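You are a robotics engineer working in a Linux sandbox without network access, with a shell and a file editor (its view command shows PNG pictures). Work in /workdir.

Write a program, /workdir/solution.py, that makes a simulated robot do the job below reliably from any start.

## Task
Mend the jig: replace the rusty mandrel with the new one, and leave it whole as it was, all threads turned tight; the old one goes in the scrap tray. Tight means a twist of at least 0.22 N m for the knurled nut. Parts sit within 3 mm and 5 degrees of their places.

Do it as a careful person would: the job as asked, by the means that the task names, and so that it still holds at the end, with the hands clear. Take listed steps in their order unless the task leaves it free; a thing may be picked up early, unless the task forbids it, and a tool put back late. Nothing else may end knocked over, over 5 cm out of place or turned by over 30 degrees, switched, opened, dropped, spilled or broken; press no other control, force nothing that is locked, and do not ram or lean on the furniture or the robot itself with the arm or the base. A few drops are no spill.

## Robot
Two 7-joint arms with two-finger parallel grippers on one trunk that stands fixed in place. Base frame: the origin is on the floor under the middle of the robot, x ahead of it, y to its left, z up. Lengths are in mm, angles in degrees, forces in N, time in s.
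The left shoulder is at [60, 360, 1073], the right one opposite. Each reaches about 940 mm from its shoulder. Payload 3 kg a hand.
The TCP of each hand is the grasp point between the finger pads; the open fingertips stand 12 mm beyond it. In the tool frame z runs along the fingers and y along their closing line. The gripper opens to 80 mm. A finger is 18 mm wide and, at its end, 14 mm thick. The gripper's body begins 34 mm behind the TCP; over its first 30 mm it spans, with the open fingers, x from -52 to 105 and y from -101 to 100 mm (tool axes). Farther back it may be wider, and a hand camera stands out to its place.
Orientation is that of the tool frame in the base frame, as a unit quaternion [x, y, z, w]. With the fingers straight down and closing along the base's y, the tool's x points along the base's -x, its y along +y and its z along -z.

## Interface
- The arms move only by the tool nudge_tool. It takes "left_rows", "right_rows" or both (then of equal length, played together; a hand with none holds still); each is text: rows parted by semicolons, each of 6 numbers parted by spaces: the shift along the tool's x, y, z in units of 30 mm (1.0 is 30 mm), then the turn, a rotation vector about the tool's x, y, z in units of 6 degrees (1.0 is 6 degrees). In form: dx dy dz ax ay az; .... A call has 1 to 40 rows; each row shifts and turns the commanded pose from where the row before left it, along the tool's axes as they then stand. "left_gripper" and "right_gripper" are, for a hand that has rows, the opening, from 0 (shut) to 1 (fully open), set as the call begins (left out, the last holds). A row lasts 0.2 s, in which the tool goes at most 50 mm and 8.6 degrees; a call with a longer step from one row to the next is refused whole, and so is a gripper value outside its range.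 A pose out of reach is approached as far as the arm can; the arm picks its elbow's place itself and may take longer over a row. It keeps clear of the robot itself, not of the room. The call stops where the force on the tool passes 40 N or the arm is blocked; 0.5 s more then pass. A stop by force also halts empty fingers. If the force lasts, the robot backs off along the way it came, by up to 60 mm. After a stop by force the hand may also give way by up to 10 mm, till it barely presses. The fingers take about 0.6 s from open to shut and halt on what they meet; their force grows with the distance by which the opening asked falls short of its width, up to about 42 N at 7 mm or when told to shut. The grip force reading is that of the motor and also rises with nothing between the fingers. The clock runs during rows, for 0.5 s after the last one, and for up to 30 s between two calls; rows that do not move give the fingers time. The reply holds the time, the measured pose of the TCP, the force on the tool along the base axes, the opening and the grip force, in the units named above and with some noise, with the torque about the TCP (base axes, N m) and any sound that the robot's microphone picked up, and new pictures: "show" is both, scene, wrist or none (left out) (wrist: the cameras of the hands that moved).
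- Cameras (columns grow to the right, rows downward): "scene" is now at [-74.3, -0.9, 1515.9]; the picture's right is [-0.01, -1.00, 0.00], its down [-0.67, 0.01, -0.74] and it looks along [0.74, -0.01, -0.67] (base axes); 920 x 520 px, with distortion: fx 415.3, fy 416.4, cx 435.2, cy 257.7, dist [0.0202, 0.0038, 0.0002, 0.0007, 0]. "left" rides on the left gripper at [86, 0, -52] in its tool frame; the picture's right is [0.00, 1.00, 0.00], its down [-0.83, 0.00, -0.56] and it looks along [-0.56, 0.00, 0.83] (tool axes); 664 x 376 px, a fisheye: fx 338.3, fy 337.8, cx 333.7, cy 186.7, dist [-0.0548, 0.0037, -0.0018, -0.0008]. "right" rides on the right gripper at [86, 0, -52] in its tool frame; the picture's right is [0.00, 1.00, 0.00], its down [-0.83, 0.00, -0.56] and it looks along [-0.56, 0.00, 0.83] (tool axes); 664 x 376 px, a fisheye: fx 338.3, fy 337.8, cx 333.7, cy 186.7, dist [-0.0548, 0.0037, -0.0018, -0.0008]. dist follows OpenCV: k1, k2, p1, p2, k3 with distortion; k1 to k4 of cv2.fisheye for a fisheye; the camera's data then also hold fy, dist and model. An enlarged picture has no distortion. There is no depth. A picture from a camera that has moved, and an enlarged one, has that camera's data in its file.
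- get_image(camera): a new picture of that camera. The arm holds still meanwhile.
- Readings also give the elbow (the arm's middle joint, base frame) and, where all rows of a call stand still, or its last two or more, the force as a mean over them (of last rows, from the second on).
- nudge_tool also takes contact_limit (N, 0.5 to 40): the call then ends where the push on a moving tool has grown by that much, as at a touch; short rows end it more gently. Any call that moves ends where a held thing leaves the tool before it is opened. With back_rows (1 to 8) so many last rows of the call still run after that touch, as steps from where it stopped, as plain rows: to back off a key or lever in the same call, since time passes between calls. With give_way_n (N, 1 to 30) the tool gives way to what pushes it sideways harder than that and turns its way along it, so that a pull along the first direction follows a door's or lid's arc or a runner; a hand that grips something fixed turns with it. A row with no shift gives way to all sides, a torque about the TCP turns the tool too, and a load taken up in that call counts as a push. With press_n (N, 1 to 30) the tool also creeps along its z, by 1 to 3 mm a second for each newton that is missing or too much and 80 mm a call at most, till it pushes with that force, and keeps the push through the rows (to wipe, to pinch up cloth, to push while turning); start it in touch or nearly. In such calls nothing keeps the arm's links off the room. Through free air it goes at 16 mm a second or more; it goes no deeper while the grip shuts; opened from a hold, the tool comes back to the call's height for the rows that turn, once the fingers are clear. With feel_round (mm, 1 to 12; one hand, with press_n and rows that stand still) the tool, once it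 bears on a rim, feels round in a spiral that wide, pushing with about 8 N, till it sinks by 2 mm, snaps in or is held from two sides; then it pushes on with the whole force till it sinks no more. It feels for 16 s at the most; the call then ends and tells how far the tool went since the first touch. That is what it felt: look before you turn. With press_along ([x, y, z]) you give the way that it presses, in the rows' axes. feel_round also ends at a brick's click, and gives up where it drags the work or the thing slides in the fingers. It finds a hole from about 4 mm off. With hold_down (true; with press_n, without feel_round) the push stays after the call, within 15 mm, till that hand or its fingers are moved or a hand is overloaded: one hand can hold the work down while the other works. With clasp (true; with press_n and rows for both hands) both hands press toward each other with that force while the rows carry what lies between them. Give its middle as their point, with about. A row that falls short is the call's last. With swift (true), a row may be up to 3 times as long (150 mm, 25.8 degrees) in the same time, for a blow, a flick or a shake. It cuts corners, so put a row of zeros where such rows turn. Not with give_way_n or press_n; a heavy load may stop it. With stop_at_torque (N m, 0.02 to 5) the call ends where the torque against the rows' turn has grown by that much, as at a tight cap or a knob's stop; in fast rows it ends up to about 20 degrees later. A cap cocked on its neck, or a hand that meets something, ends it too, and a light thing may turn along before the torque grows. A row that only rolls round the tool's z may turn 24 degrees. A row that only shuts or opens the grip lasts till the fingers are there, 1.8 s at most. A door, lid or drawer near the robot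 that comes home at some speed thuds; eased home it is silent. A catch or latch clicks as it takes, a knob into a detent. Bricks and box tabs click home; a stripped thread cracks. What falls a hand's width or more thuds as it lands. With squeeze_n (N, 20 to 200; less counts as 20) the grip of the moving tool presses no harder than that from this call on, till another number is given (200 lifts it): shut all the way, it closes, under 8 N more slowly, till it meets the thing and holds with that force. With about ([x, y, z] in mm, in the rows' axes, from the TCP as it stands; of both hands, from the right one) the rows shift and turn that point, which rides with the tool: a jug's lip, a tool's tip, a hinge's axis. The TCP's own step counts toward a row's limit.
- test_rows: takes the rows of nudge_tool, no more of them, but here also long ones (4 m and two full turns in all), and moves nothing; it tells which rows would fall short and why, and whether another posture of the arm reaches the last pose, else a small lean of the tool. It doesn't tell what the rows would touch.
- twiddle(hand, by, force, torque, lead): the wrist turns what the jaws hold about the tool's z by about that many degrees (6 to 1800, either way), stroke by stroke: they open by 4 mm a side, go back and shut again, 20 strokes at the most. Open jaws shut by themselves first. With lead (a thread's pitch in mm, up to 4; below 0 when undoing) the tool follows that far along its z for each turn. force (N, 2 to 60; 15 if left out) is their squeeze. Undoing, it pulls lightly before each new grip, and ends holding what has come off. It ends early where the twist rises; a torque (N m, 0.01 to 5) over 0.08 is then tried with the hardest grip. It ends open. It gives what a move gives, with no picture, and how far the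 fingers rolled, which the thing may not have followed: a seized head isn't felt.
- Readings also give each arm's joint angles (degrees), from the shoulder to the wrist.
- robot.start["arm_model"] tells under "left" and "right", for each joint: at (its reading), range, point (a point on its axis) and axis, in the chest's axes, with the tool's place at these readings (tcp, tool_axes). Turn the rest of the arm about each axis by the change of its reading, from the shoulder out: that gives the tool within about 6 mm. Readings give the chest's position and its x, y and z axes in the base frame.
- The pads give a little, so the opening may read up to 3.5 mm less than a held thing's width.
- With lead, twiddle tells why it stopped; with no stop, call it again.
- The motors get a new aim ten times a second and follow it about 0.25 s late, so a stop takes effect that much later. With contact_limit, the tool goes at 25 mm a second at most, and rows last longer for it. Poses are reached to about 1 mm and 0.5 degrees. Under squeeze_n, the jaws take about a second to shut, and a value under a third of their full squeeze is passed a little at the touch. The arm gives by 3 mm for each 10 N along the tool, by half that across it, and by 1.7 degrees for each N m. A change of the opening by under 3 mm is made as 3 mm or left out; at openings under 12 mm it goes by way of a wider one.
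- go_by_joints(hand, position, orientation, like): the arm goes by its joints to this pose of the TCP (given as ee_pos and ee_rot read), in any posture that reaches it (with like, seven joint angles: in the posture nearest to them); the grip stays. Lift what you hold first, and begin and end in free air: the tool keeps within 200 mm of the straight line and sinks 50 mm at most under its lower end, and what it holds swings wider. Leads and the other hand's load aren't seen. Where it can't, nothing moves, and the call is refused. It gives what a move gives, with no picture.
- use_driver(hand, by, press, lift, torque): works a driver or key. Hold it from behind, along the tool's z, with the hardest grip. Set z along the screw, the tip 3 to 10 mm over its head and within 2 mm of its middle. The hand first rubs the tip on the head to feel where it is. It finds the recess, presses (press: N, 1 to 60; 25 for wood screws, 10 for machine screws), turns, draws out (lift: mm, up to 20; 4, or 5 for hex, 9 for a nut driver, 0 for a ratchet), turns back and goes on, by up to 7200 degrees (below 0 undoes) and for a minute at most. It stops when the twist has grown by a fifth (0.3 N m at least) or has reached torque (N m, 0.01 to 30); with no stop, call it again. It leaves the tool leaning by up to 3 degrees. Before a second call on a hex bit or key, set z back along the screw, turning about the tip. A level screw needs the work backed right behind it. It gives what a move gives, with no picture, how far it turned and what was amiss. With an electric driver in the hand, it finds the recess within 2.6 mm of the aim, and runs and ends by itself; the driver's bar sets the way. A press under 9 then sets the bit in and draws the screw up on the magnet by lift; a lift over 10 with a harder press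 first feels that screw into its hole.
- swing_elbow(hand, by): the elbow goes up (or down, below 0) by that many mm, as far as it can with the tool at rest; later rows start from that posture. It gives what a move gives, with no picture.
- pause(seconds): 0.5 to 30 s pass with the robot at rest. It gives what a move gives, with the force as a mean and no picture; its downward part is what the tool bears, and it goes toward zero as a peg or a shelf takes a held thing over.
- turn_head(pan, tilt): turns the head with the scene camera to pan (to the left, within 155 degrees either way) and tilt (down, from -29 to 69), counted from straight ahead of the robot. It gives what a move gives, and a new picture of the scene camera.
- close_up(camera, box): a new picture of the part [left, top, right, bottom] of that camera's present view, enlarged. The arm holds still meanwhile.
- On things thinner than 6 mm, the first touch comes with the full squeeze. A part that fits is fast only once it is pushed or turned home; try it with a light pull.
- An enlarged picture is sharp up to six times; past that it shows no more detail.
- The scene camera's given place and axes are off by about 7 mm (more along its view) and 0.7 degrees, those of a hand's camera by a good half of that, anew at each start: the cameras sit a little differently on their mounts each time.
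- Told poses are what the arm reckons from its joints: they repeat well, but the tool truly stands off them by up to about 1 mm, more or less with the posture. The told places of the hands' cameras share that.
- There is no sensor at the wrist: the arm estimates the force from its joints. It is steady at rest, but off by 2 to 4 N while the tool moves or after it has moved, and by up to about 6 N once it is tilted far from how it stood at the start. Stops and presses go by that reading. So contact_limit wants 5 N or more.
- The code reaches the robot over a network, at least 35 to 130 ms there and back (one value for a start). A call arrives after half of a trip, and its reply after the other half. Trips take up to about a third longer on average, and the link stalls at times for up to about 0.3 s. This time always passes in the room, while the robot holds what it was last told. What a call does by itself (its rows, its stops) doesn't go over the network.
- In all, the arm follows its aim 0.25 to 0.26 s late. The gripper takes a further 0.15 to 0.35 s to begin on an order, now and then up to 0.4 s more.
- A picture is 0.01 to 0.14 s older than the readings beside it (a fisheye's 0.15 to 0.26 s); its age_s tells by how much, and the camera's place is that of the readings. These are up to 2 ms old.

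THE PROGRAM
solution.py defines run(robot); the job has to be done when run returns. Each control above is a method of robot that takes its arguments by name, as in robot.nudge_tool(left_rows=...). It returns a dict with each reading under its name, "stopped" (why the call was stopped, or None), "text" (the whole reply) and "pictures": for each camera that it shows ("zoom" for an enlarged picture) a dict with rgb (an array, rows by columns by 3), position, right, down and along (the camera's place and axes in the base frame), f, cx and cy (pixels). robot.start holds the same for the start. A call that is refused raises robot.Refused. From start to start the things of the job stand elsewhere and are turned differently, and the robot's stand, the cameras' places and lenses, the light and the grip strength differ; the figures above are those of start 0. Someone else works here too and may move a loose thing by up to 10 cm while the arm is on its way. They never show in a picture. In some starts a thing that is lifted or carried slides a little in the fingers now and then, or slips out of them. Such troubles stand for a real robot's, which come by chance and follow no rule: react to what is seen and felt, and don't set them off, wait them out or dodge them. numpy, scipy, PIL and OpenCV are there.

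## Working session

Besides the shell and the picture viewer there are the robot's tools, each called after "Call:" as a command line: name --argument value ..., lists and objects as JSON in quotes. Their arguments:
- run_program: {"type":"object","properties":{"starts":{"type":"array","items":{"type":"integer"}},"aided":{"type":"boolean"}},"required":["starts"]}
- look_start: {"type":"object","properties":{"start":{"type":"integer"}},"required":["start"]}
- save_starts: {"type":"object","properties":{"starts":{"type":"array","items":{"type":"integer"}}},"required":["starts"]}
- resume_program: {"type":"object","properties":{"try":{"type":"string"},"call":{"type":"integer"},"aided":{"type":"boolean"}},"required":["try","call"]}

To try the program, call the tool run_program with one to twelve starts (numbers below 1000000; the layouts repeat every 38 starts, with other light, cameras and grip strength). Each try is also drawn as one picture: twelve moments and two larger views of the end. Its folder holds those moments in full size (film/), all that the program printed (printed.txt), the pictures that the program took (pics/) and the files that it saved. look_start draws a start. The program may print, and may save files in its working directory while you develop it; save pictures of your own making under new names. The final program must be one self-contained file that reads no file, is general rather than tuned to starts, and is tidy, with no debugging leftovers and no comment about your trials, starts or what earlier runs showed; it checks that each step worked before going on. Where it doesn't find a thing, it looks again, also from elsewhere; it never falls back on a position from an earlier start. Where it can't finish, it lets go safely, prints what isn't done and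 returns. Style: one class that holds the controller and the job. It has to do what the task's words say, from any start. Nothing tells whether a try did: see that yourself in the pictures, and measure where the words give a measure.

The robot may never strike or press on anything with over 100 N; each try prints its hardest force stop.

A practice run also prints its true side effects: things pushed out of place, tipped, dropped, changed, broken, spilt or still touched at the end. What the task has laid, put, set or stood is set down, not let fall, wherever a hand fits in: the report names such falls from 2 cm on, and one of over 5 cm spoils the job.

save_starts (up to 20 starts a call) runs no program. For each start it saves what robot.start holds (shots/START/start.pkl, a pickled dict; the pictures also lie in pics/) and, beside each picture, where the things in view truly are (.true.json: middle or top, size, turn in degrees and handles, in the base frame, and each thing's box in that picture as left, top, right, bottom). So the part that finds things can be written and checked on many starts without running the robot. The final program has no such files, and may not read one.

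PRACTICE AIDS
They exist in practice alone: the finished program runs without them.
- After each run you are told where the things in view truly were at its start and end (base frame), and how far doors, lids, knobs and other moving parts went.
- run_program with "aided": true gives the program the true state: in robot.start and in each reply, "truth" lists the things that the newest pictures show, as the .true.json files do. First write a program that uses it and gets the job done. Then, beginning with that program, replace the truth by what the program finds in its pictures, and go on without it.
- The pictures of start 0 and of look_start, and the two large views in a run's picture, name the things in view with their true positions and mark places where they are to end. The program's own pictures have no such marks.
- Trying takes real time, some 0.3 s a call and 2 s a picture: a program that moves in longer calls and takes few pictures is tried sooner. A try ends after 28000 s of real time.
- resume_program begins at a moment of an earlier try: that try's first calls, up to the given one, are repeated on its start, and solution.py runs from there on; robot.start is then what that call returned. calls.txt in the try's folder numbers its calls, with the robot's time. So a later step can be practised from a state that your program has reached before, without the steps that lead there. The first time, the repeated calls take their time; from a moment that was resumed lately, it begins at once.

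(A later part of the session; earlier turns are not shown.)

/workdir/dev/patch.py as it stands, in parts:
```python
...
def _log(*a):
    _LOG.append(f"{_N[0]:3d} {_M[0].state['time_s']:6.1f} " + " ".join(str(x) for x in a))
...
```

```bash
cd /workdir && sed -n 750,1012p src/d_job.py; cat dev/patch.py; cat dev/ed.py; cat dev/d9.py; cat dev/off.py
```

```text
            raise Trouble(f"the {NAMES[name]} needs another grip")
        seat = self.within("jig", goals[put.index][1])
        self.travel(hand, self.aim(hand, seat, heights[0]), put.joints)
        for height in heights[1:]:
            self.look(hand, "jig", name)
            self.move(hand, shifted(self.aim(hand, seat, 0), (self.rise(name) - seat[2, 3]
                                                              + SEATS[name]) * Z))
            if not self.feel(hand, self.aim(hand, seat, height), 5, 7, 4):
                raise Trouble(f"the {NAMES[name]} caught on the way to its seat")
        return hand, seat

    def aim(self, hand, seat, height):
        """The tool's pose that holds its part at a height over a seat in the jig."""
        return self.places["jig"] @ pose(height * Z) @ seat @ self.holds[hand].grip

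    # Turning the nut. The posts and the mandrel leave the hand only a short stroke, so the nut
    # is loosened and tightened in the grip, and run along its thread with the fingertips.

    def nut_grip(self, azimuth):
        rise = np.clip(self.rise("nut"), 0, THREAD_LENGTH)
        return self.seat("nut", rise) @ turned(azimuth * Z) @ NUT_GRIP

    def fingertips(self, azimuth, press, left):
        """The pose in which the shut fingertips press so far into the nut's side."""
        return (self.seat("nut") @ turned(azimuth * Z)
                @ pose((press - NUT_TOUCH, left, 0), pointing(0, 20)))

    def face_nut(self):
        """Brings a hand in front of the nut, from the side with the most room to turn it."""
        azimuths, back = np.arange(-42, 28, 2), np.linalg.inv(self.nut_grip(0))
        grips = [back @ self.nut_grip(azimuth) for azimuth in (STROKE / 2, STROKE)]
        rolls = [back @ self.fingertips(0, press, left) for press in (3, -4) for left in (-16, 16)]
        opening = PARTS["nut"].opening
        body = sum([placed(hand_shape(opening), place) for place in grips]
                   + [placed(hand_shape(5), place) for place in rolls], swept_hand(opening))
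        for hand in self.free_hands():
            choice = self.choose(hand, self.joints(hand), np.array([*map(self.nut_grip, azimuths)]),
                                 0.2 * np.abs(azimuths + STROKE / 2), body,
                                 self.obstacles("nut", "old" if self.seated("old") else "new"
                                                if self.seated("new") else None), 3, grips[1:])
            if choice:
                azimuth = azimuths[choice.index]
                self.places["nut"] = self.seat("nut", self.rise("nut")) @ turned(azimuth * Z)
                self.inspect(hand, "nut", choice.tool, choice.joints)
                self.face(hand, "nut", NUT_GRIP, choice.joints)
                return hand, azimuth
        raise Trouble("no hand has room to turn the nut")

    def strokes(self, hand, azimuth, sense, count):
        """Turns the nut in the grip: anticlockwise from above for sense 1."""
        arc = [self.nut_grip(azimuth + by) for by in np.linspace(0, STROKE, 9)]
        self.spread(hand, PARTS["nut"].opening)
        if not self.feel(hand, arc[0], 3, 8, 4):
            raise Trouble("something is in the way of the grip on the nut")
        for _ in range(count):
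            self.play(hand, line(self.aims[hand], arc[::sense][0], 12, 4))
            self.spread(hand, 0)
            self.play(hand, arc[::sense][1:])
            self.spread(hand, PARTS["nut"].opening)
        self.play(hand, line(self.aims[hand], arc[0], 12, 4))
        self.move(hand, arc[0] @ pose(-STANDOFF * Z))

    def roll(self, hand, azimuth, sense, count):
        """Feels for the nut with the fingertips and rolls it, by about 65 degrees each time."""
        self.spread(hand, 0)
        self.move(hand, self.fingertips(azimuth, -6, 0))
        self.play(hand, [self.fingertips(azimuth, press, 0) for press in (-2, 1, 4, 6, 6)])
        touch = offset(self.fingertips(azimuth, 0, 0), self.tool(hand))[0] @ heading(azimuth)
        self.move(hand, self.fingertips(azimuth, touch - 4, 0))
        cycle = [self.fingertips(azimuth, touch + press, sense * left) for press, left in (
            (-4, 14), (3.5, 14), (3.5, 14), (3.5, 7), (3.5, -4), (3.5, -14), (-4, -14), (-4, 0))]
        if self.play(hand, cycle * count):
            self.play(hand, [self.aims[hand] @ pose(-8 * Z)])
        self.move(hand, self.nut_grip(azimuth) @ pose(-STANDOFF * Z))
        self.lift_elbow(hand)

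    def resists(self, hand, azimuth, enough):
        """Whether the nut stands a drag along its knurl that is well over the torque asked.

        The drag is taken up with the trailing fingertip, where a loose nut rolls most freely.
        """
        self.spread(hand, 0)
        self.move(hand, self.fingertips(azimuth, -5, 5))
        self.call("pause", seconds=0.5)
        free, press = np.array(self.state[f"{hand}_contact_force"]), 8
        for left in np.r_[5, 5:31:2.5]:
            goal = self.fingertips(azimuth, press, left)
            self.play(hand, line(self.aims[hand], goal, 2) + [goal] * 2)
            force = free - self.state[f"{hand}_contact_force"]
            push, drag = force @ heading(azimuth), force @ heading(azimuth + 90)
            slid = left + offset(goal, self.tool(hand))[0] @ heading(azimuth + 90)
            if drag > enough or slid > 14:
                break
            press += np.clip((29 - push) / 4, -3, 3)
        self.play(hand, line(self.aims[hand], self.tool(hand) @ pose(-8 * Z), 5))
        self.move(hand, self.nut_grip(azimuth) @ pose(-STANDOFF * Z))
        return drag > enough

    def gauge_nut(self, hand):
        """How far the nut stands above its seat now."""
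        self.spread(hand, PARTS["nut"].opening)
        self.doubts["nut"] = doubt_of(0.1, 3, 0.3, 0.1)
        self.look(hand, "nut")
        return self.rise("nut")

    # The steps of the job.

    def take_nut_off(self):
        if self.carrier("nut") == "jig":
            self.unscrew_nut()
        hand = self.fetch("nut", lambda: self.seats("nut"))
        goals = self.spots("nut", pose(44 * Z), lambda points: (
            np.interp(SIDES[hand] * points[:, 1], (WAITING_Y, WAITING_Y + 80), (15, 0), np.inf)))
        wait = self.plan_held("nut", goals)
        if wait:
            self.travel(hand, wait.tool, wait.joints)
        else:
            self.lay("nut", lambda: [])

    def unscrew_nut(self):
        hand, azimuth = self.face_nut()
        for _ in range(6):
            left = np.clip(THREAD_LENGTH - self.rise("nut"), 0, THREAD_LENGTH)
            if left > 3:
                self.strokes(hand, azimuth, 1, 1)
            self.roll(hand, azimuth, 1, round(3.5 * left) + 3)
            if self.gauge_nut(hand) > THREAD_LENGTH - 2:
                self.grasp(hand, "nut", self.nut_grip(azimuth))
                if self.feel(hand, shifted(self.tool(hand), 10 * Z), 2, 10, 4):
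                    self.hold(hand, "nut", NUT_GRIP)
                    return
                self.back_off(hand)
        raise Trouble("the nut does not come off")

    def fit_mandrel(self):
        hand, seat = self.present("new", (58, 25))
        for hop in HOPS:
            self.look(hand, "jig", "new")
            self.move(hand, shifted(self.aim(hand, seat, 22), hop))
            if self.feel(hand, shifted(self.aim(hand, seat, -2), hop), 1.5, 6, 10):
                self.look(hand, "jig", "new")
                foot = apply(self.within("jig", self.places["new"]), -66 * Z)
                if np.hypot(*foot[:2]) < 9:
                    self.release(hand, self.places["jig"] @ seat)
                    return
            self.move(hand, self.aim(hand, seat, 25))
        raise Trouble("the new mandrel does not go into the jig")

    def put_nut_on(self):
        hand, seat = self.present("nut", (130, 25))
        self.look(hand, "jig", "nut")
        self.move(hand, self.aim(hand, seat, 20))
        if not self.feel(hand, self.aim(hand, seat, -2), 1.5, 6, 12):
            raise Trouble("the nut does not slide down the mandrel")
        self.release(hand, self.places["jig"] @ seat @ pose(
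            (SEATS["nut"] + THREAD_LENGTH - seat[2, 3]) * Z))

    def tighten_nut(self):
        hand, azimuth = self.face_nut()
        for _ in range(5):
            left = np.clip(self.rise("nut"), 0, THREAD_LENGTH)
            self.roll(hand, azimuth, -1, round(3.5 * left) + 4)
            if self.gauge_nut(hand) < 2:
                self.strokes(hand, azimuth, -1, 3)
                self.tight = self.resists(hand, azimuth, max(TIGHT_DRAG - self.setbacks, 14))
                if self.tight:
                    return
        raise Trouble("the nut does not come tight")

    def put_rest_back(self):
        hand, seat = self.present("rest", (115, 22))
        for _ in range(3):
            self.look(hand, "jig", "rest")
            self.move(hand, self.aim(hand, seat, 18))
            self.play(hand, [self.aims[hand]] * 2, press_n=10, feel_round=4,
                      press_along=self.downward(hand))
            if self.rise("rest") < 5:
                self.release(hand, self.places["jig"] @ seat)
                return
            self.move(hand, self.aim(hand, seat, 22))
        raise Trouble("the paper rest does not go onto its pins")

    def check(self):
        """Takes the hands away and sees from afar that the parts are where they belong."""
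        self.park(*SIDES)
        view = self.overview(0)
        for name in ("rest", "new", "old"):
            if not self.locate(view, name, [(self.places[name], np.sqrt(doubt_of(2, 1, 1, 1)))], 0.35):
                self.lost.add(name)
        self.checked = not self.lost

    # The job.

    def recover(self):
        """Frees the hand that was at work, unless it holds a part, and lets all come to rest."""
        hand = self.active
        if hand not in self.holds and self.tool(hand)[2, 3] < self.bench_level() + 130:
            back = self.tool(hand) @ pose(-STANDOFF * Z)
            if gap(hand_shape(round(self.width(hand)) + 11), back, self.obstacles()) > 1:
                self.back_off(hand)
            else:
                self.spread(hand, self.width(hand) + 11)
        self.call("pause", seconds=2)

    def attempt(self, action):
        """Runs an action, and tells whether it got through."""
        try:
            action()
            return True
        except (Trouble, self.robot.Refused) as trouble:
            print(f"{self.state['time_s']:.0f} s: {trouble}")
            return False

    def steps(self):
        """The steps in their order: words, whether it is done, what does it, whether it is vital."""
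        return [
            ("find the jig", lambda: self.first_view, self.survey, True),
            ("find all the things", lambda: not self.lost, self.find_lost, self.lost != {"old"}),
            ("map the bench", lambda: self.bench, self.map_bench, True),
            ("lay the paper rest aside", lambda: self.tight or not self.in_way("rest"),
             lambda: self.lay("rest", lambda: self.bench_places("rest")), True),
            ("take the nut off", lambda: self.seated("new") or self.nut_aside(),
             self.take_nut_off, True),
            ("take the rusty mandrel out", lambda: self.tight or not self.in_way("old"),
             lambda: self.lay("old", lambda: self.tray_places() + self.bench_places("old")), True),
            ("fit the new mandrel", lambda: self.seated("new"), self.fit_mandrel, True),
            ("put the nut on", lambda: self.carrier("nut") == "jig", self.put_nut_on, True),
            ("tighten the nut", lambda: self.tight, self.tighten_nut, True),
            ("lay the rusty mandrel in the scrap tray", lambda: self.carrier("old") == "tray",
             lambda: self.lay("old", self.tray_places), False),
            ("put the paper rest back", lambda: self.seated("rest"), self.put_rest_back, True),
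            ("check the result", lambda: self.checked, self.check, True),
        ]

    def mend(self):
        """Does the first step that is open, again and again, so that a mishap is made good."""
        failures, given_up = Counter(), []
        while True:
            due = (step for step in self.steps() if step[0] not in given_up and not step[1]())
            words, done, action, vital = next(due, (None,) * 4)
            if not words:
                break
            self.setbacks = failures[words]
            if not self.attempt(action):
                self.attempt(self.recover)
            elif done():
                continue
            failures[words] += 1
            if failures[words] == 6:
                given_up.append(words)
                if vital:
                    break
        for name, *_ in list(self.holds.values()):
            self.attempt(lambda: self.lay(name, lambda: []))
        self.attempt(lambda: self.park(*SIDES))
        if given_up:
            print("Not done, and what depends on it: " + "; ".join(given_up) + ".")
        else:
            print("The jig is mended, and the rusty mandrel lies in the scrap tray.")


def run(robot):
    Mender(robot).mend()


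# ---- development only
import pickle as _pk, time as _time, traceback as _tb, glob as _glob, os as _os
np.set_printoptions(precision=1, suppress=True, linewidth=200)
DROPS = []; _ARM = {}; _CNT = Counter(); _PLAN = {}; _KEEP = []
_TR = []; _MAXTR = 8; _T = {}; _LOG = []; _N = [0]; _t0 = _time.time(); _M = []; _VIEWS = []
_TN = {v: k for k, v in NAMES.items()}
def _log(*a):
    _LOG.append(f"{_N[0]:3d} {_M[0].state['time_s']:6.1f} " + " ".join(str(x) for x in a))
def _flush():
    open("log.txt", "w").write("\n".join(_LOG) + "\n")
class _Robot:
    def __init__(s, r): s._r = r; s.start = r.start; s.Refused = r.Refused
    def __getattr__(s, k):
        def f(**kw):
            if k == "nudge_tool" and DROPS and "contact_limit" not in kw and "press_n" not in kw:
                h = "left" if "left_rows" in kw else "right"; hold = _M[0].holds.get(h)
                if hold:
                    if id(hold.first) not in _ARM:
                        _CNT[hold.name] += 1; _KEEP.append(hold.first)
                        _ARM[id(hold.first)] = _PLAN.get((hold.name, _CNT[hold.name]), 1e9)
                    rows = kw[h + "_rows"].split(";"); left = _ARM[id(hold.first)]
                    _ARM[id(hold.first)] -= len(rows)
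                    if 0 < left <= len(rows):
                        _ARM[id(hold.first)] = 1e9; w = _M[0].width(h)
                        f(**{h + "_rows": ";".join(rows[:left])}); _log("INJECT", hold.name, left)
                        f(**{h + "_rows": "0 0 0 0 0 0", h + "_gripper": (w + 10) / 80})
                        r = dict(f(**{h + "_rows": "0 0 0 0 0 0"})); r["stopped"] = "injected"; r[h + "_grip_width"] = 0.0
                        return r
            try: r = getattr(s._r, k)(**kw)
            except s._r.Refused as e:
                _log("REFUSED", k, e); raise
            _N[0] += 1
            for t in r.get("truth") or []:
                if t.get("name") in _TN and "centre" in t: _T[_TN[t["name"]]] = (t, _N[0])
            extra = [l[:160] for l in r["text"].split("\n") if "out of reach" in l or not l.startswith(("left", "right", "time_s", "chest", "head", "taken", "stops so", "every row")) and "times;" not in l and l]
            h = "left" if "left_rows" in kw or kw.get("hand") == "left" else "right" if "right_rows" in kw or kw.get("hand") == "right" else None
            if k in ("nudge_tool", "go_by_joints", "swing_elbow"):
                o = {a: (round(b, 2) if isinstance(b, float) else b) for a, b in kw.items() if not a.endswith("rows") and a not in ("position", "orientation", "like", "hand", "press_along")}
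                _log("  ", k[:5], h[0], kw.get(h + "_rows", "").count(";") + 1, o or "", "->", np.array(r[h + "_ee_pos"]), "w", r[h + "_grip_width"], "F", np.array(r[h + "_contact_force"]), "q", np.round(r[h + "_joint angles"]).astype(int), *extra)
            elif extra: _log("  ", k, *extra)
            return r
        return f
def _err(name, place):
    if name not in _T or _T[name][1] < _N[0]: return ""
    t = _T[name][0]; mid = {"holder": 15, "tray": 15}.get(name, 0)
    return f"err {place[:3, 3] + mid * Z - np.array(t['centre'])} true yaw {t['yaw']} tilt {t['tilt']}"
_match = match
def match(view, shape, guess, errors, blockers=()):
    m = _match(view, shape, guess, errors, blockers)
    if not _VIEWS or _VIEWS[-1][0].image is not view.image: _VIEWS.append([view, [], _N[0], dict(truth={k: v[0] for k, v in _T.items() if v[1] == _N[0]}, tools={h: _M[0].tool(h) for h in SIDES}, holds={h: tuple(v) for h, v in _M[0].holds.items()})])
    _VIEWS[-1][1].append((shape, guess, errors, list(blockers), m, view.eye))
    return m
def _save_views(keep=1):
    while len(_VIEWS) > keep:
        view, items, n, info = _VIEWS.pop(0)
        n = f"{n:03d}" + ("b" if _os.path.exists(f"v{n:03d}.jpg") else "")
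        raw = np.clip(np.exp(view.image[..., :3]) - 14.5, 0, 255).astype(np.uint8); im = raw[:, :, ::-1].copy()
        for k, (shape, guess, errors, blockers, m, eye) in enumerate(items):
            v = view._replace(eye=eye)
            for u in project(v, outline(v, placed(shape, m.place), blockers, 120)[0])[0]:
                cv2.circle(im, tuple(int(round(x * 16)) for x in u), 14, (255, 0, 255) if m.quality > .55 else (0, 255, 255), -1, cv2.LINE_AA, 4)
        cv2.putText(im, f"{n} " + " ".join(f"{i[4].quality:.2f}" for i in items[:12]), (4, 22), 0, 0.7, (0, 255, 255), 2)
        cv2.imwrite(f"v{n}.jpg", im)
        _pk.dump((cv2.imencode(".png", raw)[1], view.focal, view.centre, [([tuple(p) for p in s], g, e, [tuple(p) for p in b], tuple(m), eye) for s, g, e, b, m, eye in items], info), open(f"v{n}.pkl", "wb"))
def _wrap(name, after=None, before=None):
    f = getattr(Mender, name)
    def g(self, *a, **k):
        t = _time.time(); c = before(self, *a) if before else None
        r = f(self, *a, **k)
        if after: after(self, r, _time.time() - t, c, *a)
        return r
    setattr(Mender, name, g)
def _dir(R):
    z = R[:3, 2]; x = R[:3, 0]
    return f"z{np.round(z * 100).astype(int)} x{np.round(x * 100).astype(int)}"
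def _after_locate(s, r, t, c, view, name, guesses, least, *a):
    qs = [round(float(i[4].quality), 2) for i in _VIEWS[-1][1][-len(guesses):]] if len(guesses) else []
    p = s.places.get(name)
    _log("locate", name, "OK" if r else "FAIL", qs, *([p[:3, 3], "tilt %.1f yaw %.1f" % (np.degrees(np.arccos(min(1, p[2, 2]))), np.degrees(np.arctan2(p[1, 0], p[0, 0]))), "moved", apart(c, p) if c is not None else "", "sd", np.sqrt(np.diag(s.doubts[name])), _err(name, p)] if r else [_T[name][0]["centre"] if name in _T else ""]))
    _save_views()
_wrap("locate", _after_locate, lambda s, v, n, *a: s.places.get(n))
_wrap("locate_held", lambda s, r, t, c, view, h: (_log("held", s.holds[h].name, [round(float(i[4].quality), 2) for i in _VIEWS[-1][1] if i[0] is SHAPES[s.holds[h].name]], "moved", apart(c, s.places[s.holds[h].name]), _err(s.holds[h].name, s.places[s.holds[h].name])), _save_views()), lambda s, v, h: s.places[s.holds[h].name])
_wrap("calibrate", lambda s, r, t, c, cam, *a: _log("calibrate", cam, round(_VIEWS[-1][1][-1][4].quality, 2), s.fixes[cam][:3, 3], turn_vector(s.fixes[cam][:3, :3])))
_wrap("plan_pick", lambda s, r, t, c, name, *a: _log("plan_pick", name, r and (round(r.score), r.hand, [i for i, g in enumerate(PARTS[name].grips) if g[1] is r.grip], _dir(r.place @ r.grip), r.joints.round().astype(int)), "%.1fs" % t))
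_wrap("plan_held", lambda s, r, t, c, name, goals: _log("plan_held", name, r and (round(r.score), round(goals[r.index][0]), r.tool[:3, 3], _dir(r.tool), r.joints.round().astype(int)), "%.1fs" % t))
_wrap("face_nut", lambda s, r, t, c: _log("face_nut", r))
def _limit(s, *a):
    _TR2.append(1)
    if len(_TR2) > 3: _TR.extend([0] * 9); raise RuntimeError("too many tightenings")
_TR2 = []
_wrap("resists", None, _limit)
_wrap("resists", lambda s, r, t, c, *a: _log("resists", r))
_wrap("gauge_nut", lambda s, r, t, c, *a: _log("gauge", round(r, 1)))
def _state(s):
    d = {k: v for k, v in s.__dict__.items() if k != "robot"}
    d["state"] = {k: v for k, v in s.state.items() if k not in ("pictures", "truth")}
    d["arms"] = {h: tuple(a) for h, a in s.arms.items()}; d["holds"] = {h: tuple(a) for h, a in s.holds.items()}
    d["first_view"] = s.first_view and (np.float16(s.first_view[0]), *s.first_view[1:]); d["bench"] = s.bench and (np.float32(s.bench[0]), *s.bench[1:])
    d["lenses"] = {k: {**v, "rgb": np.zeros(v["rgb"].shape[:2] + (0,))} for k, v in s.lenses.items()}
    return d
def _restore(d, robot=None):
    s = Mender.__new__(Mender); s.__dict__.update(d); s.robot = robot
    s.arms = {h: Arm(*a) for h, a in d["arms"].items()}; s.holds = {h: Hold(*a) for h, a in d["holds"].items()}
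    s.first_view = d["first_view"] and View(np.float32(d["first_view"][0]), *d["first_view"][1:]); s.bench = d["bench"] and Bench(np.float64(d["bench"][0]), *(d["bench"][1:] if len(d["bench"])==4 else (d["bench"][1],cv2.dilate(d["bench"][1],np.ones((61,61))),d["bench"][2])))
    return s
_attempt = Mender.attempt
def _att(s, action):
    name = getattr(action, "__name__", "?")
    if name == "<lambda>": name = str([c for c in action.__code__.co_consts if isinstance(c, str)]) + str(action.__code__.co_names)
    _log("=====", name, "real %d" % (_time.time() - _t0))
    if name != "recover": _pk.dump(_state(s), open(f"s{_N[0]:03d}.pkl", "wb"))
    def act():
        try: action()
        except (Trouble, s.robot.Refused) as e:
            _log("TROUBLE", e); _TR.append(e)
            if len(_TR) >= _MAXTR: raise RuntimeError("too many troubles")
            raise
    try: return _attempt(s, act)
    finally: _flush()
Mender.attempt = _att
def run(robot):
    try:
        if robot.start["time_s"] > 0:
            m = _restore(_pk.load(open(f"/workdir/runs/{RESUME[0]}/s{RESUME[1]:03d}.pkl", "rb")), _Robot(robot)); _N[0] = RESUME[1]
        else: m = Mender(_Robot(robot))
        _rng = np.random.default_rng(int(abs(robot.start["left_ee_pos"][0] * 10 + robot.start["right_ee_pos"][1] * 1000)))
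        for name, k, p, lo, hi in DROPS:
            if _rng.random() < p: _PLAN[name, k] = int(_rng.integers(lo, hi))
        _M.append(m); _log("PLAN", _PLAN); m.mend(); _log("END real %d" % (_time.time() - _t0))
    except Exception:
        print(_tb.format_exc()[-500:] if len(_TR) < _MAXTR else "dev stop"); _log(_tb.format_exc())
    finally:
        _save_views(0); _flush()
import sys
def sub(f,a,b,n=1):
    p=f'/workdir/src/{f}.py';s=open(p).read()
    assert s.count(a)==n,(s.count(a),a)
    open(p,'w').write(s.replace(a,b))
def cut(f,a,b,new):
    p=f'/workdir/src/{f}.py';s=open(p).read()
    assert s.count(a)==1,(s.count(a),a)
    i=s.index(a);j=s.index(b,i+1)
    open(p,'w').write(s[:i]+new+s[j:])
A,B,C,D='a_geometry','b_vision','c_arm','d_job'
exec(open('/workdir/dev/off.py').read())
def refind(run,sn,vn,name,reach=480,centre=None):
    m=restore(run,sn);raw,it=loadview(run,vn);info=loadview.info;view=it[0][0]
    for h in SIDES:
        T=info['tools'][h];m.state[h+'_ee_pos']=T[:3,3];m.state[h+'_ee_rot']=Rotation.from_matrix(T[:3,:3]).as_quat()
    m.lost.add(name);fits=[]
    global match
    m0=match
    def mm(*a): r=m0(*a);fits.append(r);return r
    match=mm;t=time.time()
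    ok=m.find(name,view,m.places['jig'][:3,3]*(1,0,1) if centre is None else centre,reach);match=m0
    tr=info['truth'].get(name)
    print(run,vn,name,ok,m.places[name][:3,3] if ok else '','true',tr and (tr['centre'],tr['tilt']),[(round(float(f.quality),2),int(np.linalg.norm(f.place[:3,3]-tr['centre'])) if tr else 0) for f in fits],'%.0fs'%(time.time()-t))
    return m,raw,view,fits
if __name__=='__main__':
  for v in (147,151,185,195): refind('034_start44',145,v,'new')
"""Offline access to saved states."""
import sys,pickle,time
exec(''.join(open(f'/workdir/src/{n}.py').read() for n in('a_geometry','b_vision','c_arm','d_job')))
np.set_printoptions(precision=1,suppress=True,linewidth=200)
def restore(run,n,robot=None):
    d=pickle.load(open(f'/workdir/runs/{run}/s{n:03d}.pkl','rb'))
    s = Mender.__new__(Mender); s.__dict__.update(d); s.robot = robot
    s.arms = {h: Arm(*a) for h, a in d["arms"].items()}; s.holds = {h: Hold(*a) for h, a in d["holds"].items()}
    s.first_view = d["first_view"] and View(channels(np.exp(np.float32(d["first_view"][0][...,:3]))-15), *d["first_view"][1:]); s.bench = d["bench"] and Bench(np.float64(d["bench"][0]), *(d["bench"][1:] if len(d["bench"])==4 else (d["bench"][1],cv2.dilate(d["bench"][1],np.ones((61,61))),d["bench"][2])))
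    return s
def _pc(p):
    h=tuple(p[2]);return Piece(p[0],p[1],h if len(h)==4 else RUST if h==(0.35,-0.35,-0.7) else h+(0,))
def loadview(run,n):
    png,f,c,items,*info=pickle.load(open(f'/workdir/runs/{run}/v{n}.pkl' if isinstance(n,str) else f'/workdir/runs/{run}/v{n:03d}.pkl','rb'))
    raw=cv2.imdecode(png,1);im=channels(raw)
    out=[]
    for s,g,e,b,m,eye in items: out.append((View(im,eye,f,c),[_pc(p) for p in s],g,e,[_pc(p) for p in b],m))
    loadview.info=info[0] if info else None
    return raw,out
def draw(raw,view,shape,place,blockers=(),col=(255,0,255),im=None):
    im=raw[:,:,::-1].copy() if im is None else im
    for u in project(view,outline(view,placed(shape,place),blockers,200)[0])[0]:
        cv2.circle(im,tuple(int(round(x*16)) for x in u),14,col,-1,cv2.LINE_AA,4)
    return im
```

```bash
cd /workdir && cat dev/lg.sh; dev/lg.sh 041_start72 0 999 '=====|TROUBLE|plan_|INJECT|REFUSED|test_' | cut -c1-220 | head -90
```

```text
#!/bin/bash
# lg.sh run from to [pattern]
awk -v a=$2 -v b=$3 '$1+0>=a && $1+0<=b' runs/$1/log.txt | grep -E "${4:-.}" | grep -v "swing\|===== recover\|FAIL \[\] " | sed 's/ sd \[[^]]*\]//; s/ q \[[^]]*\]//; s/ real [0-9]*//; s/; the commanded.*//; s/the force on the tool changed by as much as was asked/TOUCH/; s/\[ */[/g; s/  */ /g; s/, array(.*//; s/0\.0, //g' | cut -c1-${W:-200}
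 0 0.0 ===== survey
 17 29.3 ===== find_lost
 17 29.3 ===== map_bench
 17 29.3 ===== ['rest']('lay',)
 17 29.3 plan_pick rest (64, 'left', [0], 'z[0 -37 -93] x[0 93 -37]'
 22 50.8 plan_pick rest (64, 'left', [0], 'z[0 -38 -93] x[0 93 -38]'
 31 64.6 TROUBLE the paper rest slipped out of the fingers
 34 69.8 ===== find_lost
 36 70.9 ===== ['rest']('lay',)
 36 70.9 plan_pick rest (64, 'left', [0], 'z[0 -38 -93] x[1 93 -38]'
 40 99.2 plan_pick rest (67, 'left', [0], 'z[0 -38 -93] x[1 93 -38]'
 49 114.5 plan_held rest (33, 17
 53 120.9 plan_held rest (47, 3
 60 133.9 ===== take_nut_off
 98 224.3 INJECT nut 11
100 228.8 TROUBLE the knurled nut slipped out of the fingers
101 231.5 ===== find_lost
103 232.6 ===== take_nut_off
127 267.1 plan_held nut (19, 29
129 274.5 ===== ['old']('lay',)
129 274.5 plan_pick old (29, 'right', [0], 'z[98 -17 -8] x[8 -2 100]'
136 286.7 plan_pick old (29, 'right', [0], 'z[98 -17 -9] x[9 -1 100]'
145 302.2 plan_held old (-11, 41
150 310.5 TROUBLE the right arm can't reach its goal
151 313.2 ===== ['old']('lay',)
151 313.2 plan_held old (-8, 53
155 318.7 plan_held old (7, 34
159 325.0 TROUBLE the right arm can't reach its goal
160 327.7 ===== ['old']('lay',)
160 327.7 plan_held old (-1, 54
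164 330.8 TROUBLE the right arm can't reach its goal
165 333.5 ===== ['old']('lay',)
165 333.5 plan_held old (2, 59
169 338.0 TROUBLE the right arm can't reach its goal
170 340.7 ===== ['old']('lay',)
170 340.7 plan_held old (18, 62
174 344.0 TROUBLE the right arm can't reach its goal
175 346.7 ===== ['old']('lay',)
175 346.7 plan_held old (11, 55
179 352.4 plan_held old (51, 42
186 366.4 ===== fit_mandrel
186 366.4 plan_pick new (87, 'right', [0], 'z[86 -50 -9] x[8 -4 100]'
191 376.1 plan_pick new (87, 'right', [0], 'z[90 -42 -9] x[8 -4 100]'
200 389.9 plan_held new (48, 0
202 389.9 INJECT new 10
204 394.6 TROUBLE the new mandrel slipped out of the fingers
205 397.1 ===== find_lost
215 434.1 ===== fit_mandrel
215 434.1 plan_pick new None 0.3s
215 434.1 plan_pick new None 0.2s
222 466.3 TROUBLE no hand can take the new mandrel
225 471.9 ===== find_lost
231 501.5 ===== fit_mandrel
231 501.5 plan_pick new (32, 'right', [2], 'z[13 10 -99] x[-98 -12 -14]'
235 523.8 plan_pick new (23, 'right', [2], 'z[13 10 -99] x[-98 -12 -14]'
244 537.0 plan_held new (27, 0
277 579.4 ===== put_nut_on
279 587.5 plan_held nut (14, 12
293 612.5 ===== tighten_nut
350 728.9 ===== ['old']('lay', 'tray_places')
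350 728.9 plan_pick old (36, 'left', [3], 'z[2 -1 -100] x[-97 25 -2]'
354 737.9 plan_pick old (35, 'left', [3], 'z[1 0 -100] x[-97 26 -1]'
363 752.1 plan_held old (23, 7
367 757.3 plan_held old (34, 0
374 770.0 ===== put_rest_back
374 770.0 plan_pick rest (67, 'left', [0], 'z[-9 -37 -93] x[23 90 -38]'
379 778.9 plan_pick rest (67, 'left', [0], 'z[-9 -37 -93] x[23 90 -38]'
388 791.6 plan_held rest (37, 0
397 807.9 TROUBLE the paper rest caught on the way to its seat
398 810.5 ===== put_rest_back
398 810.5 plan_held rest (41, 0
414 839.1 ===== check
418 845.0 ===== []('park', 'SIDES')
```

```bash
cd /workdir && dev/lg.sh 041_start71 0 999 '=====|TROUBLE|plan_|INJECT|REFUSED|locate rest' | cut -c1-220 | tail -40
```

```text
284 530.2 locate rest OK [0.78] [850.3 -227.1 726. ] tilt 0.2 yaw -15.1 moved [0.4 0. ] err [0.3 -1.1 -0. ] true yaw -105.0 tilt 0
284 530.2 plan_pick rest (67, 'right', [1], 'z[10 36 -93] x[-24 -90 -37]'
289 536.1 locate rest FAIL [0.0] [922.0, -264.0, 726.0]
289 536.1 TROUBLE the paper rest is not where it was expected
292 543.1 ===== find_lost
294 544.2 locate rest FAIL [0.49, 0.37, 0.0] [922.0, -264.0, 726.0]
294 544.2 locate rest OK [0.96, 0.96, 0.4, 0.96, 0.36, 0.36, 0.96, 0.96, 0.44, 0.96, 0.49, 0.36] [922.8 -264.3 725.4] tilt 0.1 yaw -18.9 moved [81.4 3.8] err [0.8 -0.3 -0.6] true yaw -109.0 tilt 0
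298 563.0 locate rest OK [1.0, 1.0, 1.0, 0.36, 0.45, 0.69, 0.87] [921.5 -263.2 725.8] tilt 0.8 yaw -18.7 moved [1.7 0.9] err [-0.5 0.8 -0.2] true yaw -109.0 tilt 0
298 563.0 ===== put_rest_back
298 563.0 plan_pick rest None 0.2s
298 563.0 plan_pick rest None 0.2s
305 598.4 TROUBLE no hand can take the paper rest
308 603.7 ===== find_lost
310 604.8 locate rest FAIL [0.38, 0.47, 0.4, 0.4, 0.37, 0.46, 0.41, 0.36, 0.4] [805.0, -262.0, 726.0]
314 631.1 locate rest FAIL [0.0] [805.0, -262.0, 726.0]
314 631.1 locate rest OK [1.0, 1.0, 0.4, 1.0, 1.0, 0.78, 0.39, 0.0] [803.6 -262.1 727. ] tilt 0.6 yaw -19.2 moved [117.9 0.5] err [-1.4 -0.1 1. ] true yaw -109.0 tilt 0
318 662.4 locate rest OK [1.0, 1.0, 0.88, 0.0] [804.8 -260.9 725.4] tilt 0.5 yaw -19.2 moved [2.3 0.2] err [-0.2 1.1 -0.6] true yaw -109.0 tilt 0
318 662.4 ===== put_rest_back
318 662.4 plan_pick rest (52, 'right', [1], 'z[12 36 -93] x[-31 -87 -37]'
322 683.5 locate rest OK [0.94] [804.6 -262.5 726.1] tilt 0.1 yaw -19.3 moved [1.8 0.4] err [-0.4 -0.5 0.1] true yaw -109.0 tilt 0
322 683.5 plan_pick rest (65, 'right', [1], 'z[12 35 -93] x[-31 -88 -37]'
327 688.6 locate rest OK [1.0] [804.4 -262.5 725.9] tilt 0.1 yaw -19.3 moved [0.3 0.2] err [-0.6 -0.5 -0.1] true yaw -109.0 tilt 0
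331 696.5 plan_held rest (31, 0
333 696.5 INJECT rest 12
335 701.7 TROUBLE the paper rest slipped out of the fingers
336 704.3 ===== find_lost
338 705.4 locate rest FAIL [0.0] [799.0, -15726.0]
338 705.4 locate rest OK [1.0, 0.38, 1.0, 0.56, 0.54, 0.55, 0.38] [799.9 -150.6 725.7] tilt 0.3 yaw -19.2 moved [168.8 11. ] err [0.9 -0.6 -0.3] true yaw -109.0 tilt 0
342 740.0 locate rest FAIL [0.0] [799.0, -15726.0]
342 740.0 locate rest OK [1.0, 1.0, 1.0, 0.38, 0.55, 0.98] [799.2 -148.9 725.8] tilt 0.8 yaw -18.9 moved [1.8 1. ] err [0.2 1.1 -0.2] true yaw -109.0 tilt 0
342 740.0 ===== put_rest_back
342 740.0 plan_pick rest (68, 'right', [1], 'z[11 36 -93] x[-31 -87 -38]'
346 774.4 locate rest OK [0.98] [799.3 -150.2 725.9] tilt 0.2 yaw -19.2 moved [1.3 0.8] err [0.3 -0.2 -0.1] true yaw -109.0 tilt 0
346 774.4 plan_pick rest (65, 'right', [1], 'z[12 35 -93] x[-31 -88 -37]'
351 779.2 locate rest OK [1.0] [799. -150.3 726.1] tilt 0.1 yaw -19.2 moved [0.4 0.1] err [0. -0.3 0.1] true yaw -109.0 tilt 0
355 786.5 plan_held rest (41, 0
369 813.3 locate rest OK [0.74] [735.4 -30.6 781.8] tilt 0.2 yaw 0.1 moved [0.7 0.1] err [0.4 -0.6 -0.2] true yaw -90.0 tilt 0
369 813.3 ===== check
373 820.1 locate rest OK [0.81] [735.4 -29.3 781.9] tilt 0.5 yaw -0.1 moved [1.3 0.5] err [0.4 0.7 -0.1] true yaw -90.0 tilt 0
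373 820.1 ===== []('park', 'SIDES')
```

```bash
cd /workdir && awk '$1+0>=129 && $1+0<=180' runs/041_start72/log.txt | cut -c1-330 | sed 's/\[ */[/g; s/  */ /g' | head -70
```

```text
129 267.1 nudge l 31 -> [816.1 392.2 770.4] w 35.5 F [-1.5 0.1 1.3] q [16 63 -11 78 -85 55 -42]
129 274.5 ===== ['old']('lay',) real 432
129 274.5 plan_pick old (29, 'right', [0], 'z[98 -17 -8] x[8 -2 100]', array([37, 49, -7, 102, -131, 61, -18])) 3.3s
131 274.5 nudge r 29 -> [603.1 -62.3 866.5] w 80.0 F [3.5 -3.5 0.4] q [38 33 4 126 -125 73 -19]
132 283.0 nudge r 1 {'right_gripper': 0.57} -> [603.1 -62.3 866.5] w 46.0 F [3.4 -3.4 0.5] q [38 33 4 126 -125 73 -19]
134 285.3 calibrate right 0.87 [0.2 -4.2 7.3] [0.1 -0.2 -0.3]
136 286.7 locate jig OK [0.79] [734.1 -83. 719.9] tilt 0.3 yaw -0.3 moved [3.7 0.4] sd [0.2 0.1 0.2 0.1 0.1 0.1] 
136 286.7 locate old OK [0.94] [734.4 -82.8 809.6] tilt 0.4 yaw -10.0 moved [0.4 0.1] sd [0.5 0.1 0.4 0.1 0.2 0.6] err [-0.6 -1.8 -0.4] true yaw -89.0 tilt 0
136 286.7 plan_pick old (29, 'right', [0], 'z[98 -17 -9] x[9 -1 100]', array([37, 50, -7, 102, -130, 61, -18])) 1.9s
137 286.7 nudge r 1 {'right_gripper': 0.38} -> [603.1 -62.3 866.5] w 30.0 F [3.4 -3.5 0.5] q [38 33 4 126 -125 73 -19]
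139 291.1 nudge r 7 -> [687.3 -74.1 822.1] w 30.0 F [2.4 -1.2 -0.4] q [34 45 0 110 -131 68 -19]
141 294.5 locate jig OK [0.89] [734.4 -82.2 719.9] tilt 0.3 yaw -0.3 moved [0.9 0.1] sd [0.1 0.1 0.1 0.1 0.1 0.1] 
141 294.5 locate old OK [0.93] [734.6 -82. 809.9] tilt 0.4 yaw -9.9 moved [0.4 0.1] sd [0.4 0.1 0.4 0.1 0.3 0.7] err [-0.4 -1. -0.1] true yaw -89.0 tilt 0
142 294.5 nudge r 1 -> [687.3 -73. 822. ] w 30.0 F [2.8 -2.3 0.1] q [34 45 0 110 -131 68 -19]
143 296.0 nudge r 15 {'contact_limit': 8} -> [731.5 -81.7 818.3] w 30.0 F [2.4 -2.6 0.9] q [32 49 -1 102 -133 63 -21]
144 299.6 nudge r 1 {'right_gripper': 0.0} -> [731.5 -81.5 818.4] w 8.2 F [2.8 -3. 0.9] q [32 49 -1 102 -133 63 -21]
145 300.8 nudge r 4 -> [732. -81.5 855.6] w 8.2 F [4.1 -2.3 -0.5] q [32 44 -1 105 -132 61 -23]
145 302.2 plan_held old (-11, 41, array([667.9, 60. , 734.8]), 'z[-15 0 -99] x[99 0 -15]', array([15, 73, 32, 59, -29, 63, -136])) 0.6s
147 302.2 nudge r 13 -> [669.9 -106.6 1019.5] w 8.2 F [2.3 -1.9 1. ] q [33 16 -2 124 -128 56 -31]
148 305.9 go_by r 1 -> [670.8 -115.9 1019.9] w 8.2 F [1.7 -1.6 -1.2] q [26 21 7 106 -65 64 -88]
149 308.2 go_by r 1 -> [603. 15.5 1019.9] w 8.2 F [0.7 1.2 1.3] q [16 28 22 88 -5 73 -142]
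150 310.5 TROUBLE the right arm can't reach its goal
150 310.5 ===== recover real 501
151 313.2 ===== ['old']('lay',) real 505
151 313.2 plan_held old (-8, 53, array([667.9, 44. , 734.8]), 'z[-15 0 -99] x[99 0 -15]', array([27, 65, 9, 65, -4, 58, -146])) 0.2s
153 313.2 nudge r 17 -> [667.5 43.5 784.4] w 8.2 F [0.5 1.3 1.7] q [21 60 18 68 -12 61 -142]
155 318.7 held old [0.96] moved [1.1 0.8] err [0.9 -0.6 0.5] true yaw -91.0 tilt 93
155 318.7 plan_held old (7, 34, array([667. , 60.2, 734.9]), 'z[-17 0 -99] x[99 1 -17]', array([29, 68, 8, 59, -3, 61, -147])) 0.4s
157 318.7 nudge r 17 -> [609.8 4.8 1020.4] w 8.2 F [0.6 1. 1.8] q [14 28 22 87 -6 74 -143]
158 323.8 go_by r 1 -> [602.9 15.7 1019.8] w 8.2 F [1.9 1.4 -0.1] q [26 27 8 87 2 74 -147]
159 325.0 TROUBLE the right arm can't reach its goal
159 325.0 ===== recover real 527
160 327.7 ===== ['old']('lay',) real 529
160 327.7 plan_held old (-1, 54, array([651. , 60.2, 734.9]), 'z[-17 0 -99] x[99 1 -17]', array([31, 64, 5, 66, 1, 58, -148])) 0.4s
162 327.7 nudge r 5 -> [602.8 15.8 1019.6] w 8.2 F [1.4 1.1 0.2] q [26 27 8 87 2 74 -147]
163 329.9 go_by r 1 -> [597.8 22.4 1019.7] w 8.2 F [0.1 1.5 2.2] q [31 27 4 87 4 74 -147]
164 330.8 TROUBLE the right arm can't reach its goal
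164 330.8 ===== recover real 535
165 333.5 ===== ['old']('lay',) real 538
165 333.5 plan_held old (2, 59, array([615.4, 101.6, 734.9]), 'z[-8 14 -99] x[50 -85 -17]', array([40, 58, -3, 80, 18, 42, -95])) 0.4s
167 333.5 nudge r 5 -> [597.9 22.4 1019.7] w 8.2 F [0.7 1.4 2.3] q [31 27 4 87 4 74 -147]
168 335.8 go_by r 1 -> [567.9 61.9 1019.5] w 8.2 F [0.5 0.9 -0.1] q [38 21 0 98 11 60 -89]
169 338.0 TROUBLE the right arm can't reach its goal
169 338.0 ===== recover real 547
170 340.7 ===== ['old']('lay',) real 549
170 340.7 plan_held old (18, 62, array([632.9, 102.8, 734.9]), 'z[-12 12 -99] x[70 -69 -17]', array([36, 62, 2, 71, 11, 48, -106])) 0.7s
172 340.7 nudge r 5 -> [567.8 62.4 1019.2] w 8.2 F [0.4 0.7 2.5] q [38 21 0 98 11 60 -88]
173 342.8 go_by r 1 -> [573.4 54.5 1019.5] w 8.2 F [0.1 1.6 2.5] q [35 23 2 95 10 64 -103]
174 344.0 TROUBLE the right arm can't reach its goal
174 344.0 ===== recover real 556
175 346.7 ===== ['old']('lay',) real 560
175 346.7 plan_held old (11, 55, array([639.9, 69.4, 734.9]), 'z[8 14 -99] x[-49 -86 -17]', array([45, 56, -10, 87, 24, 30, -40])) 0.5s
177 346.7 nudge r 17 -> [639.7 69.6 785. ] w 8.2 F [0.5 1.8 0.1] q [45 50 -10 90 21 33 -38]
179 352.4 held old [0.92] moved [3.6 3.8] err [0.6 -3.6 3.6] true yaw 151.0 tilt 87
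179 352.4 plan_held old (51, 42, array([651.2, 56.8, 735.3]), 'z[-22 6 -97] x[94 -26 -23]', array([28, 65, 8, 66, 3, 59, -134])) 0.3s
```

```bash
cd /workdir && grep -n "test_rows\|test_" runs/041_start72/calls.txt | sed -n 1,60p | cut -c1-200 | tail -22; grep -c . runs/041_start72/calls.txt; sed -n 148,152p runs/041_start72/calls.txt | cut -c1-400; cat dev/build.sh
```

```text
193:193 378.9 s test_rows
201:201 390.2 s test_rows
208:208 410.8 s test_rows
212:212 430.4 s test_rows
217:217 448.5 s test_rows
228:228 494.8 s test_rows
232:232 520.5 s test_rows
237:237 526.1 s test_rows
245:245 537.4 s test_rows
278:278 581.0 s test_rows
280:280 588.1 s test_rows
294:294 614.1 s test_rows
299:299 619.9 s test_rows
351:351 730.2 s test_rows
356:356 741.2 s test_rows
364:364 752.4 s test_rows
368:368 760.0 s test_rows
375:375 772.3 s test_rows
381:381 781.2 s test_rows
389:389 791.8 s test_rows
399:399 810.7 s test_rows
415:415 840.0 s test_rows
418
148 308.2 s go_by_joints
149 310.5 s go_by_joints
150 310.6 s test_rows
151 313.2 s pause
152 313.6 s test_rows
#!/bin/bash
# build.sh            : final file;  build.sh dev [run call] : with logging
cd /workdir; cat src/a_geometry.py src/b_vision.py src/c_arm.py src/d_job.py > solution.py
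if [ "$1" = dev ]; then cat dev/patch.py >> solution.py; [ -n "$2" ] && echo "RESUME = ('$2', $3)" >> solution.py; fi
python -c "import ast;ast.parse(open('/workdir/solution.py').read())" && wc -l solution.py
```

```bash
cd /workdir && python - <<'E'
s=open('dev/patch.py').read()
a='''            elif extra: _log("  ", k, *extra)'''
b='''            elif k == "test_rows":
                if "every row is in reach" not in r["text"]: _log("   TESTROWS", r["text"][:500].replace("\\n", " | "))
            elif extra: _log("  ", k, *extra)'''
assert a in s
open('dev/patch.py','w').write(s.replace(a,b))
E
dev/build.sh dev 041_start72 151; echo '_MAXTR = 3' >> solution.py; ls runs/041_start72/s1*.pkl
```

```text
1833 solution.py
runs/041_start72/s101.pkl
runs/041_start72/s103.pkl
runs/041_start72/s129.pkl
runs/041_start72/s151.pkl
runs/041_start72/s160.pkl
runs/041_start72/s165.pkl
runs/041_start72/s170.pkl
runs/041_start72/s175.pkl
runs/041_start72/s186.pkl
```

Call:
resume_program --try "041_start72" --call 151 --aided true

```text
start 72: the program ran to its end; ended at 328 s after 14 calls; force stops 1, the hardest at 40 N; side effects: rol rusty is still touched; rol nut is still touched; picture: runs/042_start72/film.png
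truly, at the start (base frame, mm): new mandrel middle [765.0, -288.0, 798.0], turned -121.0 degrees; paper rest middle [735.0, -80.0, 782.0], turned -90.0 degrees; knurled nut middle [735.0, -80.0, 764.0], turned -90.0 degrees; rusty mandrel middle [735.0, -80.0, 810.0], turned -90.0 degrees; scrap tray top [846.0, 176.0, 724.0], turned -100.0 degrees; mandrel holder middle [791.0, -303.0, 735.0], turned -121.0 degrees
truly, at the end (base frame, mm): new mandrel middle [765.0, -288.0, 798.0], turned -121.0 degrees; paper rest middle [643.0, 222.0, 726.0], turned -104.0 degrees; knurled nut middle [816.0, 395.0, 764.0], turned 104.0 degrees; rusty mandrel middle [589.0, 23.0, 1018.0], turned -91.0 degrees; scrap tray top [846.0, 176.0, 724.0], turned -100.0 degrees; catch tray middle [745.0, 485.0, 731.0], turned -90.0 degrees; steel roller middle [800.0, 602.0, 743.0], turned 5.0 degrees; roller rest middle [795.0, 610.0, 732.0], turned -90.0 degrees; brass roller middle [857.0, 610.0, 745.0], turned 0.0 degrees; scrap tray middle [846.0, 176.0, 735.0], turned -100.0 degrees; hand wheel middle [737.0, 610.0, 747.0], turned 112.0 degrees; top plate middle [630.0, 530.0, 732.0], turned -90.0 degrees; thumb nut middle [663.0, 637.0, 728.0], turned -90.0 degrees; thumb nut middle [605.0, 637.0, 728.0], turned -90.0 degrees; thumb nut middle [663.0, 695.0, 728.0], turned -90.0 degrees; thumb nut middle [605.0, 695.0, 728.0], turned -90.0 degrees
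316 s: the right arm can't reach its goal
322 s: the right arm can't reach its goal
dev stop
```

```bash
cd /workdir && cat runs/042_start72/log.txt | cut -c1-620 | sed 's/\[ */[/g; s/  */ /g' | head -30
```

```text
151 313.2 PLAN {}
151 313.2 ===== ['old']('lay',) real 299
151 313.2 plan_held old (-7, 47, array([667.9, 60. , 734.8]), 'z[-15 0 -99] x[99 0 -15]', array([28, 68, 9, 60, -4, 60, -146])) 0.3s
152 313.2 TESTROWS right hand would fall short: row 14, 15 (row 14: the arm would meet the other arm; short by 13.0 mm and 0.0 degrees; no clear posture reaches the last pose from here; it does with the tool turned by [15.0, 0.0, -2.0] degrees about the base axes)
153 313.2 nudge r 5 -> [603.1 15.2 1019.6] w 8.2 F [1.2 2. 0.4] q [16 28 22 88 -5 73 -142]
154 315.2 go_by r 1 -> [602.8 15.7 1019.7] w 8.2 F [0. 1.8 1.2] q [27 27 8 88 1 73 -146]
155 316.4 TESTROWS right hand would fall short: row 14, 15 (row 14: the arm would meet the other arm; short by 13.0 mm and 0.0 degrees; no clear posture reaches the last pose from here; it does with the tool turned by [15.0, 0.0, -2.0] degrees about the base axes)
155 316.4 TROUBLE the right arm can't reach its goal
155 316.4 ===== recover real 304
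156 319.1 ===== ['old']('lay',) real 307
156 319.1 plan_held old (-5, 47, array([667.9, 60. , 734.8]), 'z[-15 0 -99] x[99 0 -15]', array([31, 67, 5, 60, 1, 60, -147])) 0.3s
157 319.1 TESTROWS right hand would fall short: row 14, 15 (row 14: the arm would meet the other arm; short by 13.0 mm and 0.0 degrees; no clear posture reaches the last pose from here; it does with the tool turned by [15.0, 0.0, -2.0] degrees about the base axes)
158 319.1 nudge r 5 -> [603.1 15.1 1019.7] w 8.2 F [1.5 2. -0.8] q [27 27 8 88 1 73 -146]
159 321.1 go_by r 1 -> [603.2 15.2 1019.8] w 8.2 F [0.8 2. 1.1] q [30 27 5 88 3 73 -147]
160 322.1 TESTROWS right hand would fall short: row 14, 15 (row 14: the arm would meet the other arm; short by 13.0 mm and 0.0 degrees; no clear posture reaches the last pose from here; it does with the tool turned by [15.0, 0.0, -2.0] degrees about the base axes)
160 322.1 TROUBLE the right arm can't reach its goal
160 322.1 ===== recover real 312
161 324.8 ===== ['old']('lay',) real 316
161 324.8 plan_held old (-1, 54, array([651.9, 60. , 734.8]), 'z[-15 0 -99] x[99 0 -15]', array([32, 64, 4, 67, 2, 57, -147])) 0.4s
162 324.8 TESTROWS right hand would fall short: row 15 (row 15: the arm would meet the other arm; short by 18.0 mm and 0.0 degrees; no clear posture reaches the last pose from here; it does with the tool turned by [15.0, 0.0, -2.0] degrees about the base axes)
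163 324.8 nudge r 5 -> [603.3 15. 1019.7] w 8.2 F [0.9 1.9 1. ] q [30 27 5 88 3 73 -147]
164 326.9 go_by r 1 -> [598.2 21.7 1019.7] w 8.2 F [1.4 -0.7 0.7] q [30 27 5 88 3 73 -146]
165 327.7 TESTROWS right hand would fall short: row 15 (row 15: the arm would meet the other arm; short by 19.0 mm and 0.0 degrees; no clear posture reaches the last pose from here; it does with the tool turned by [15.0, 0.0, -2.0] degrees about the base axes)
165 327.7 TROUBLE the right arm can't reach its goal
165 327.7 Traceback (most recent call last):
 File "solution.py", line 1812, in act
 try: action()
 ~~~~~~^^
 File "solution.py", line 1657, in <lambda>
 lambda: self.lay("old", lambda: self.tray_places() + self.bench_places("old")), True),
```

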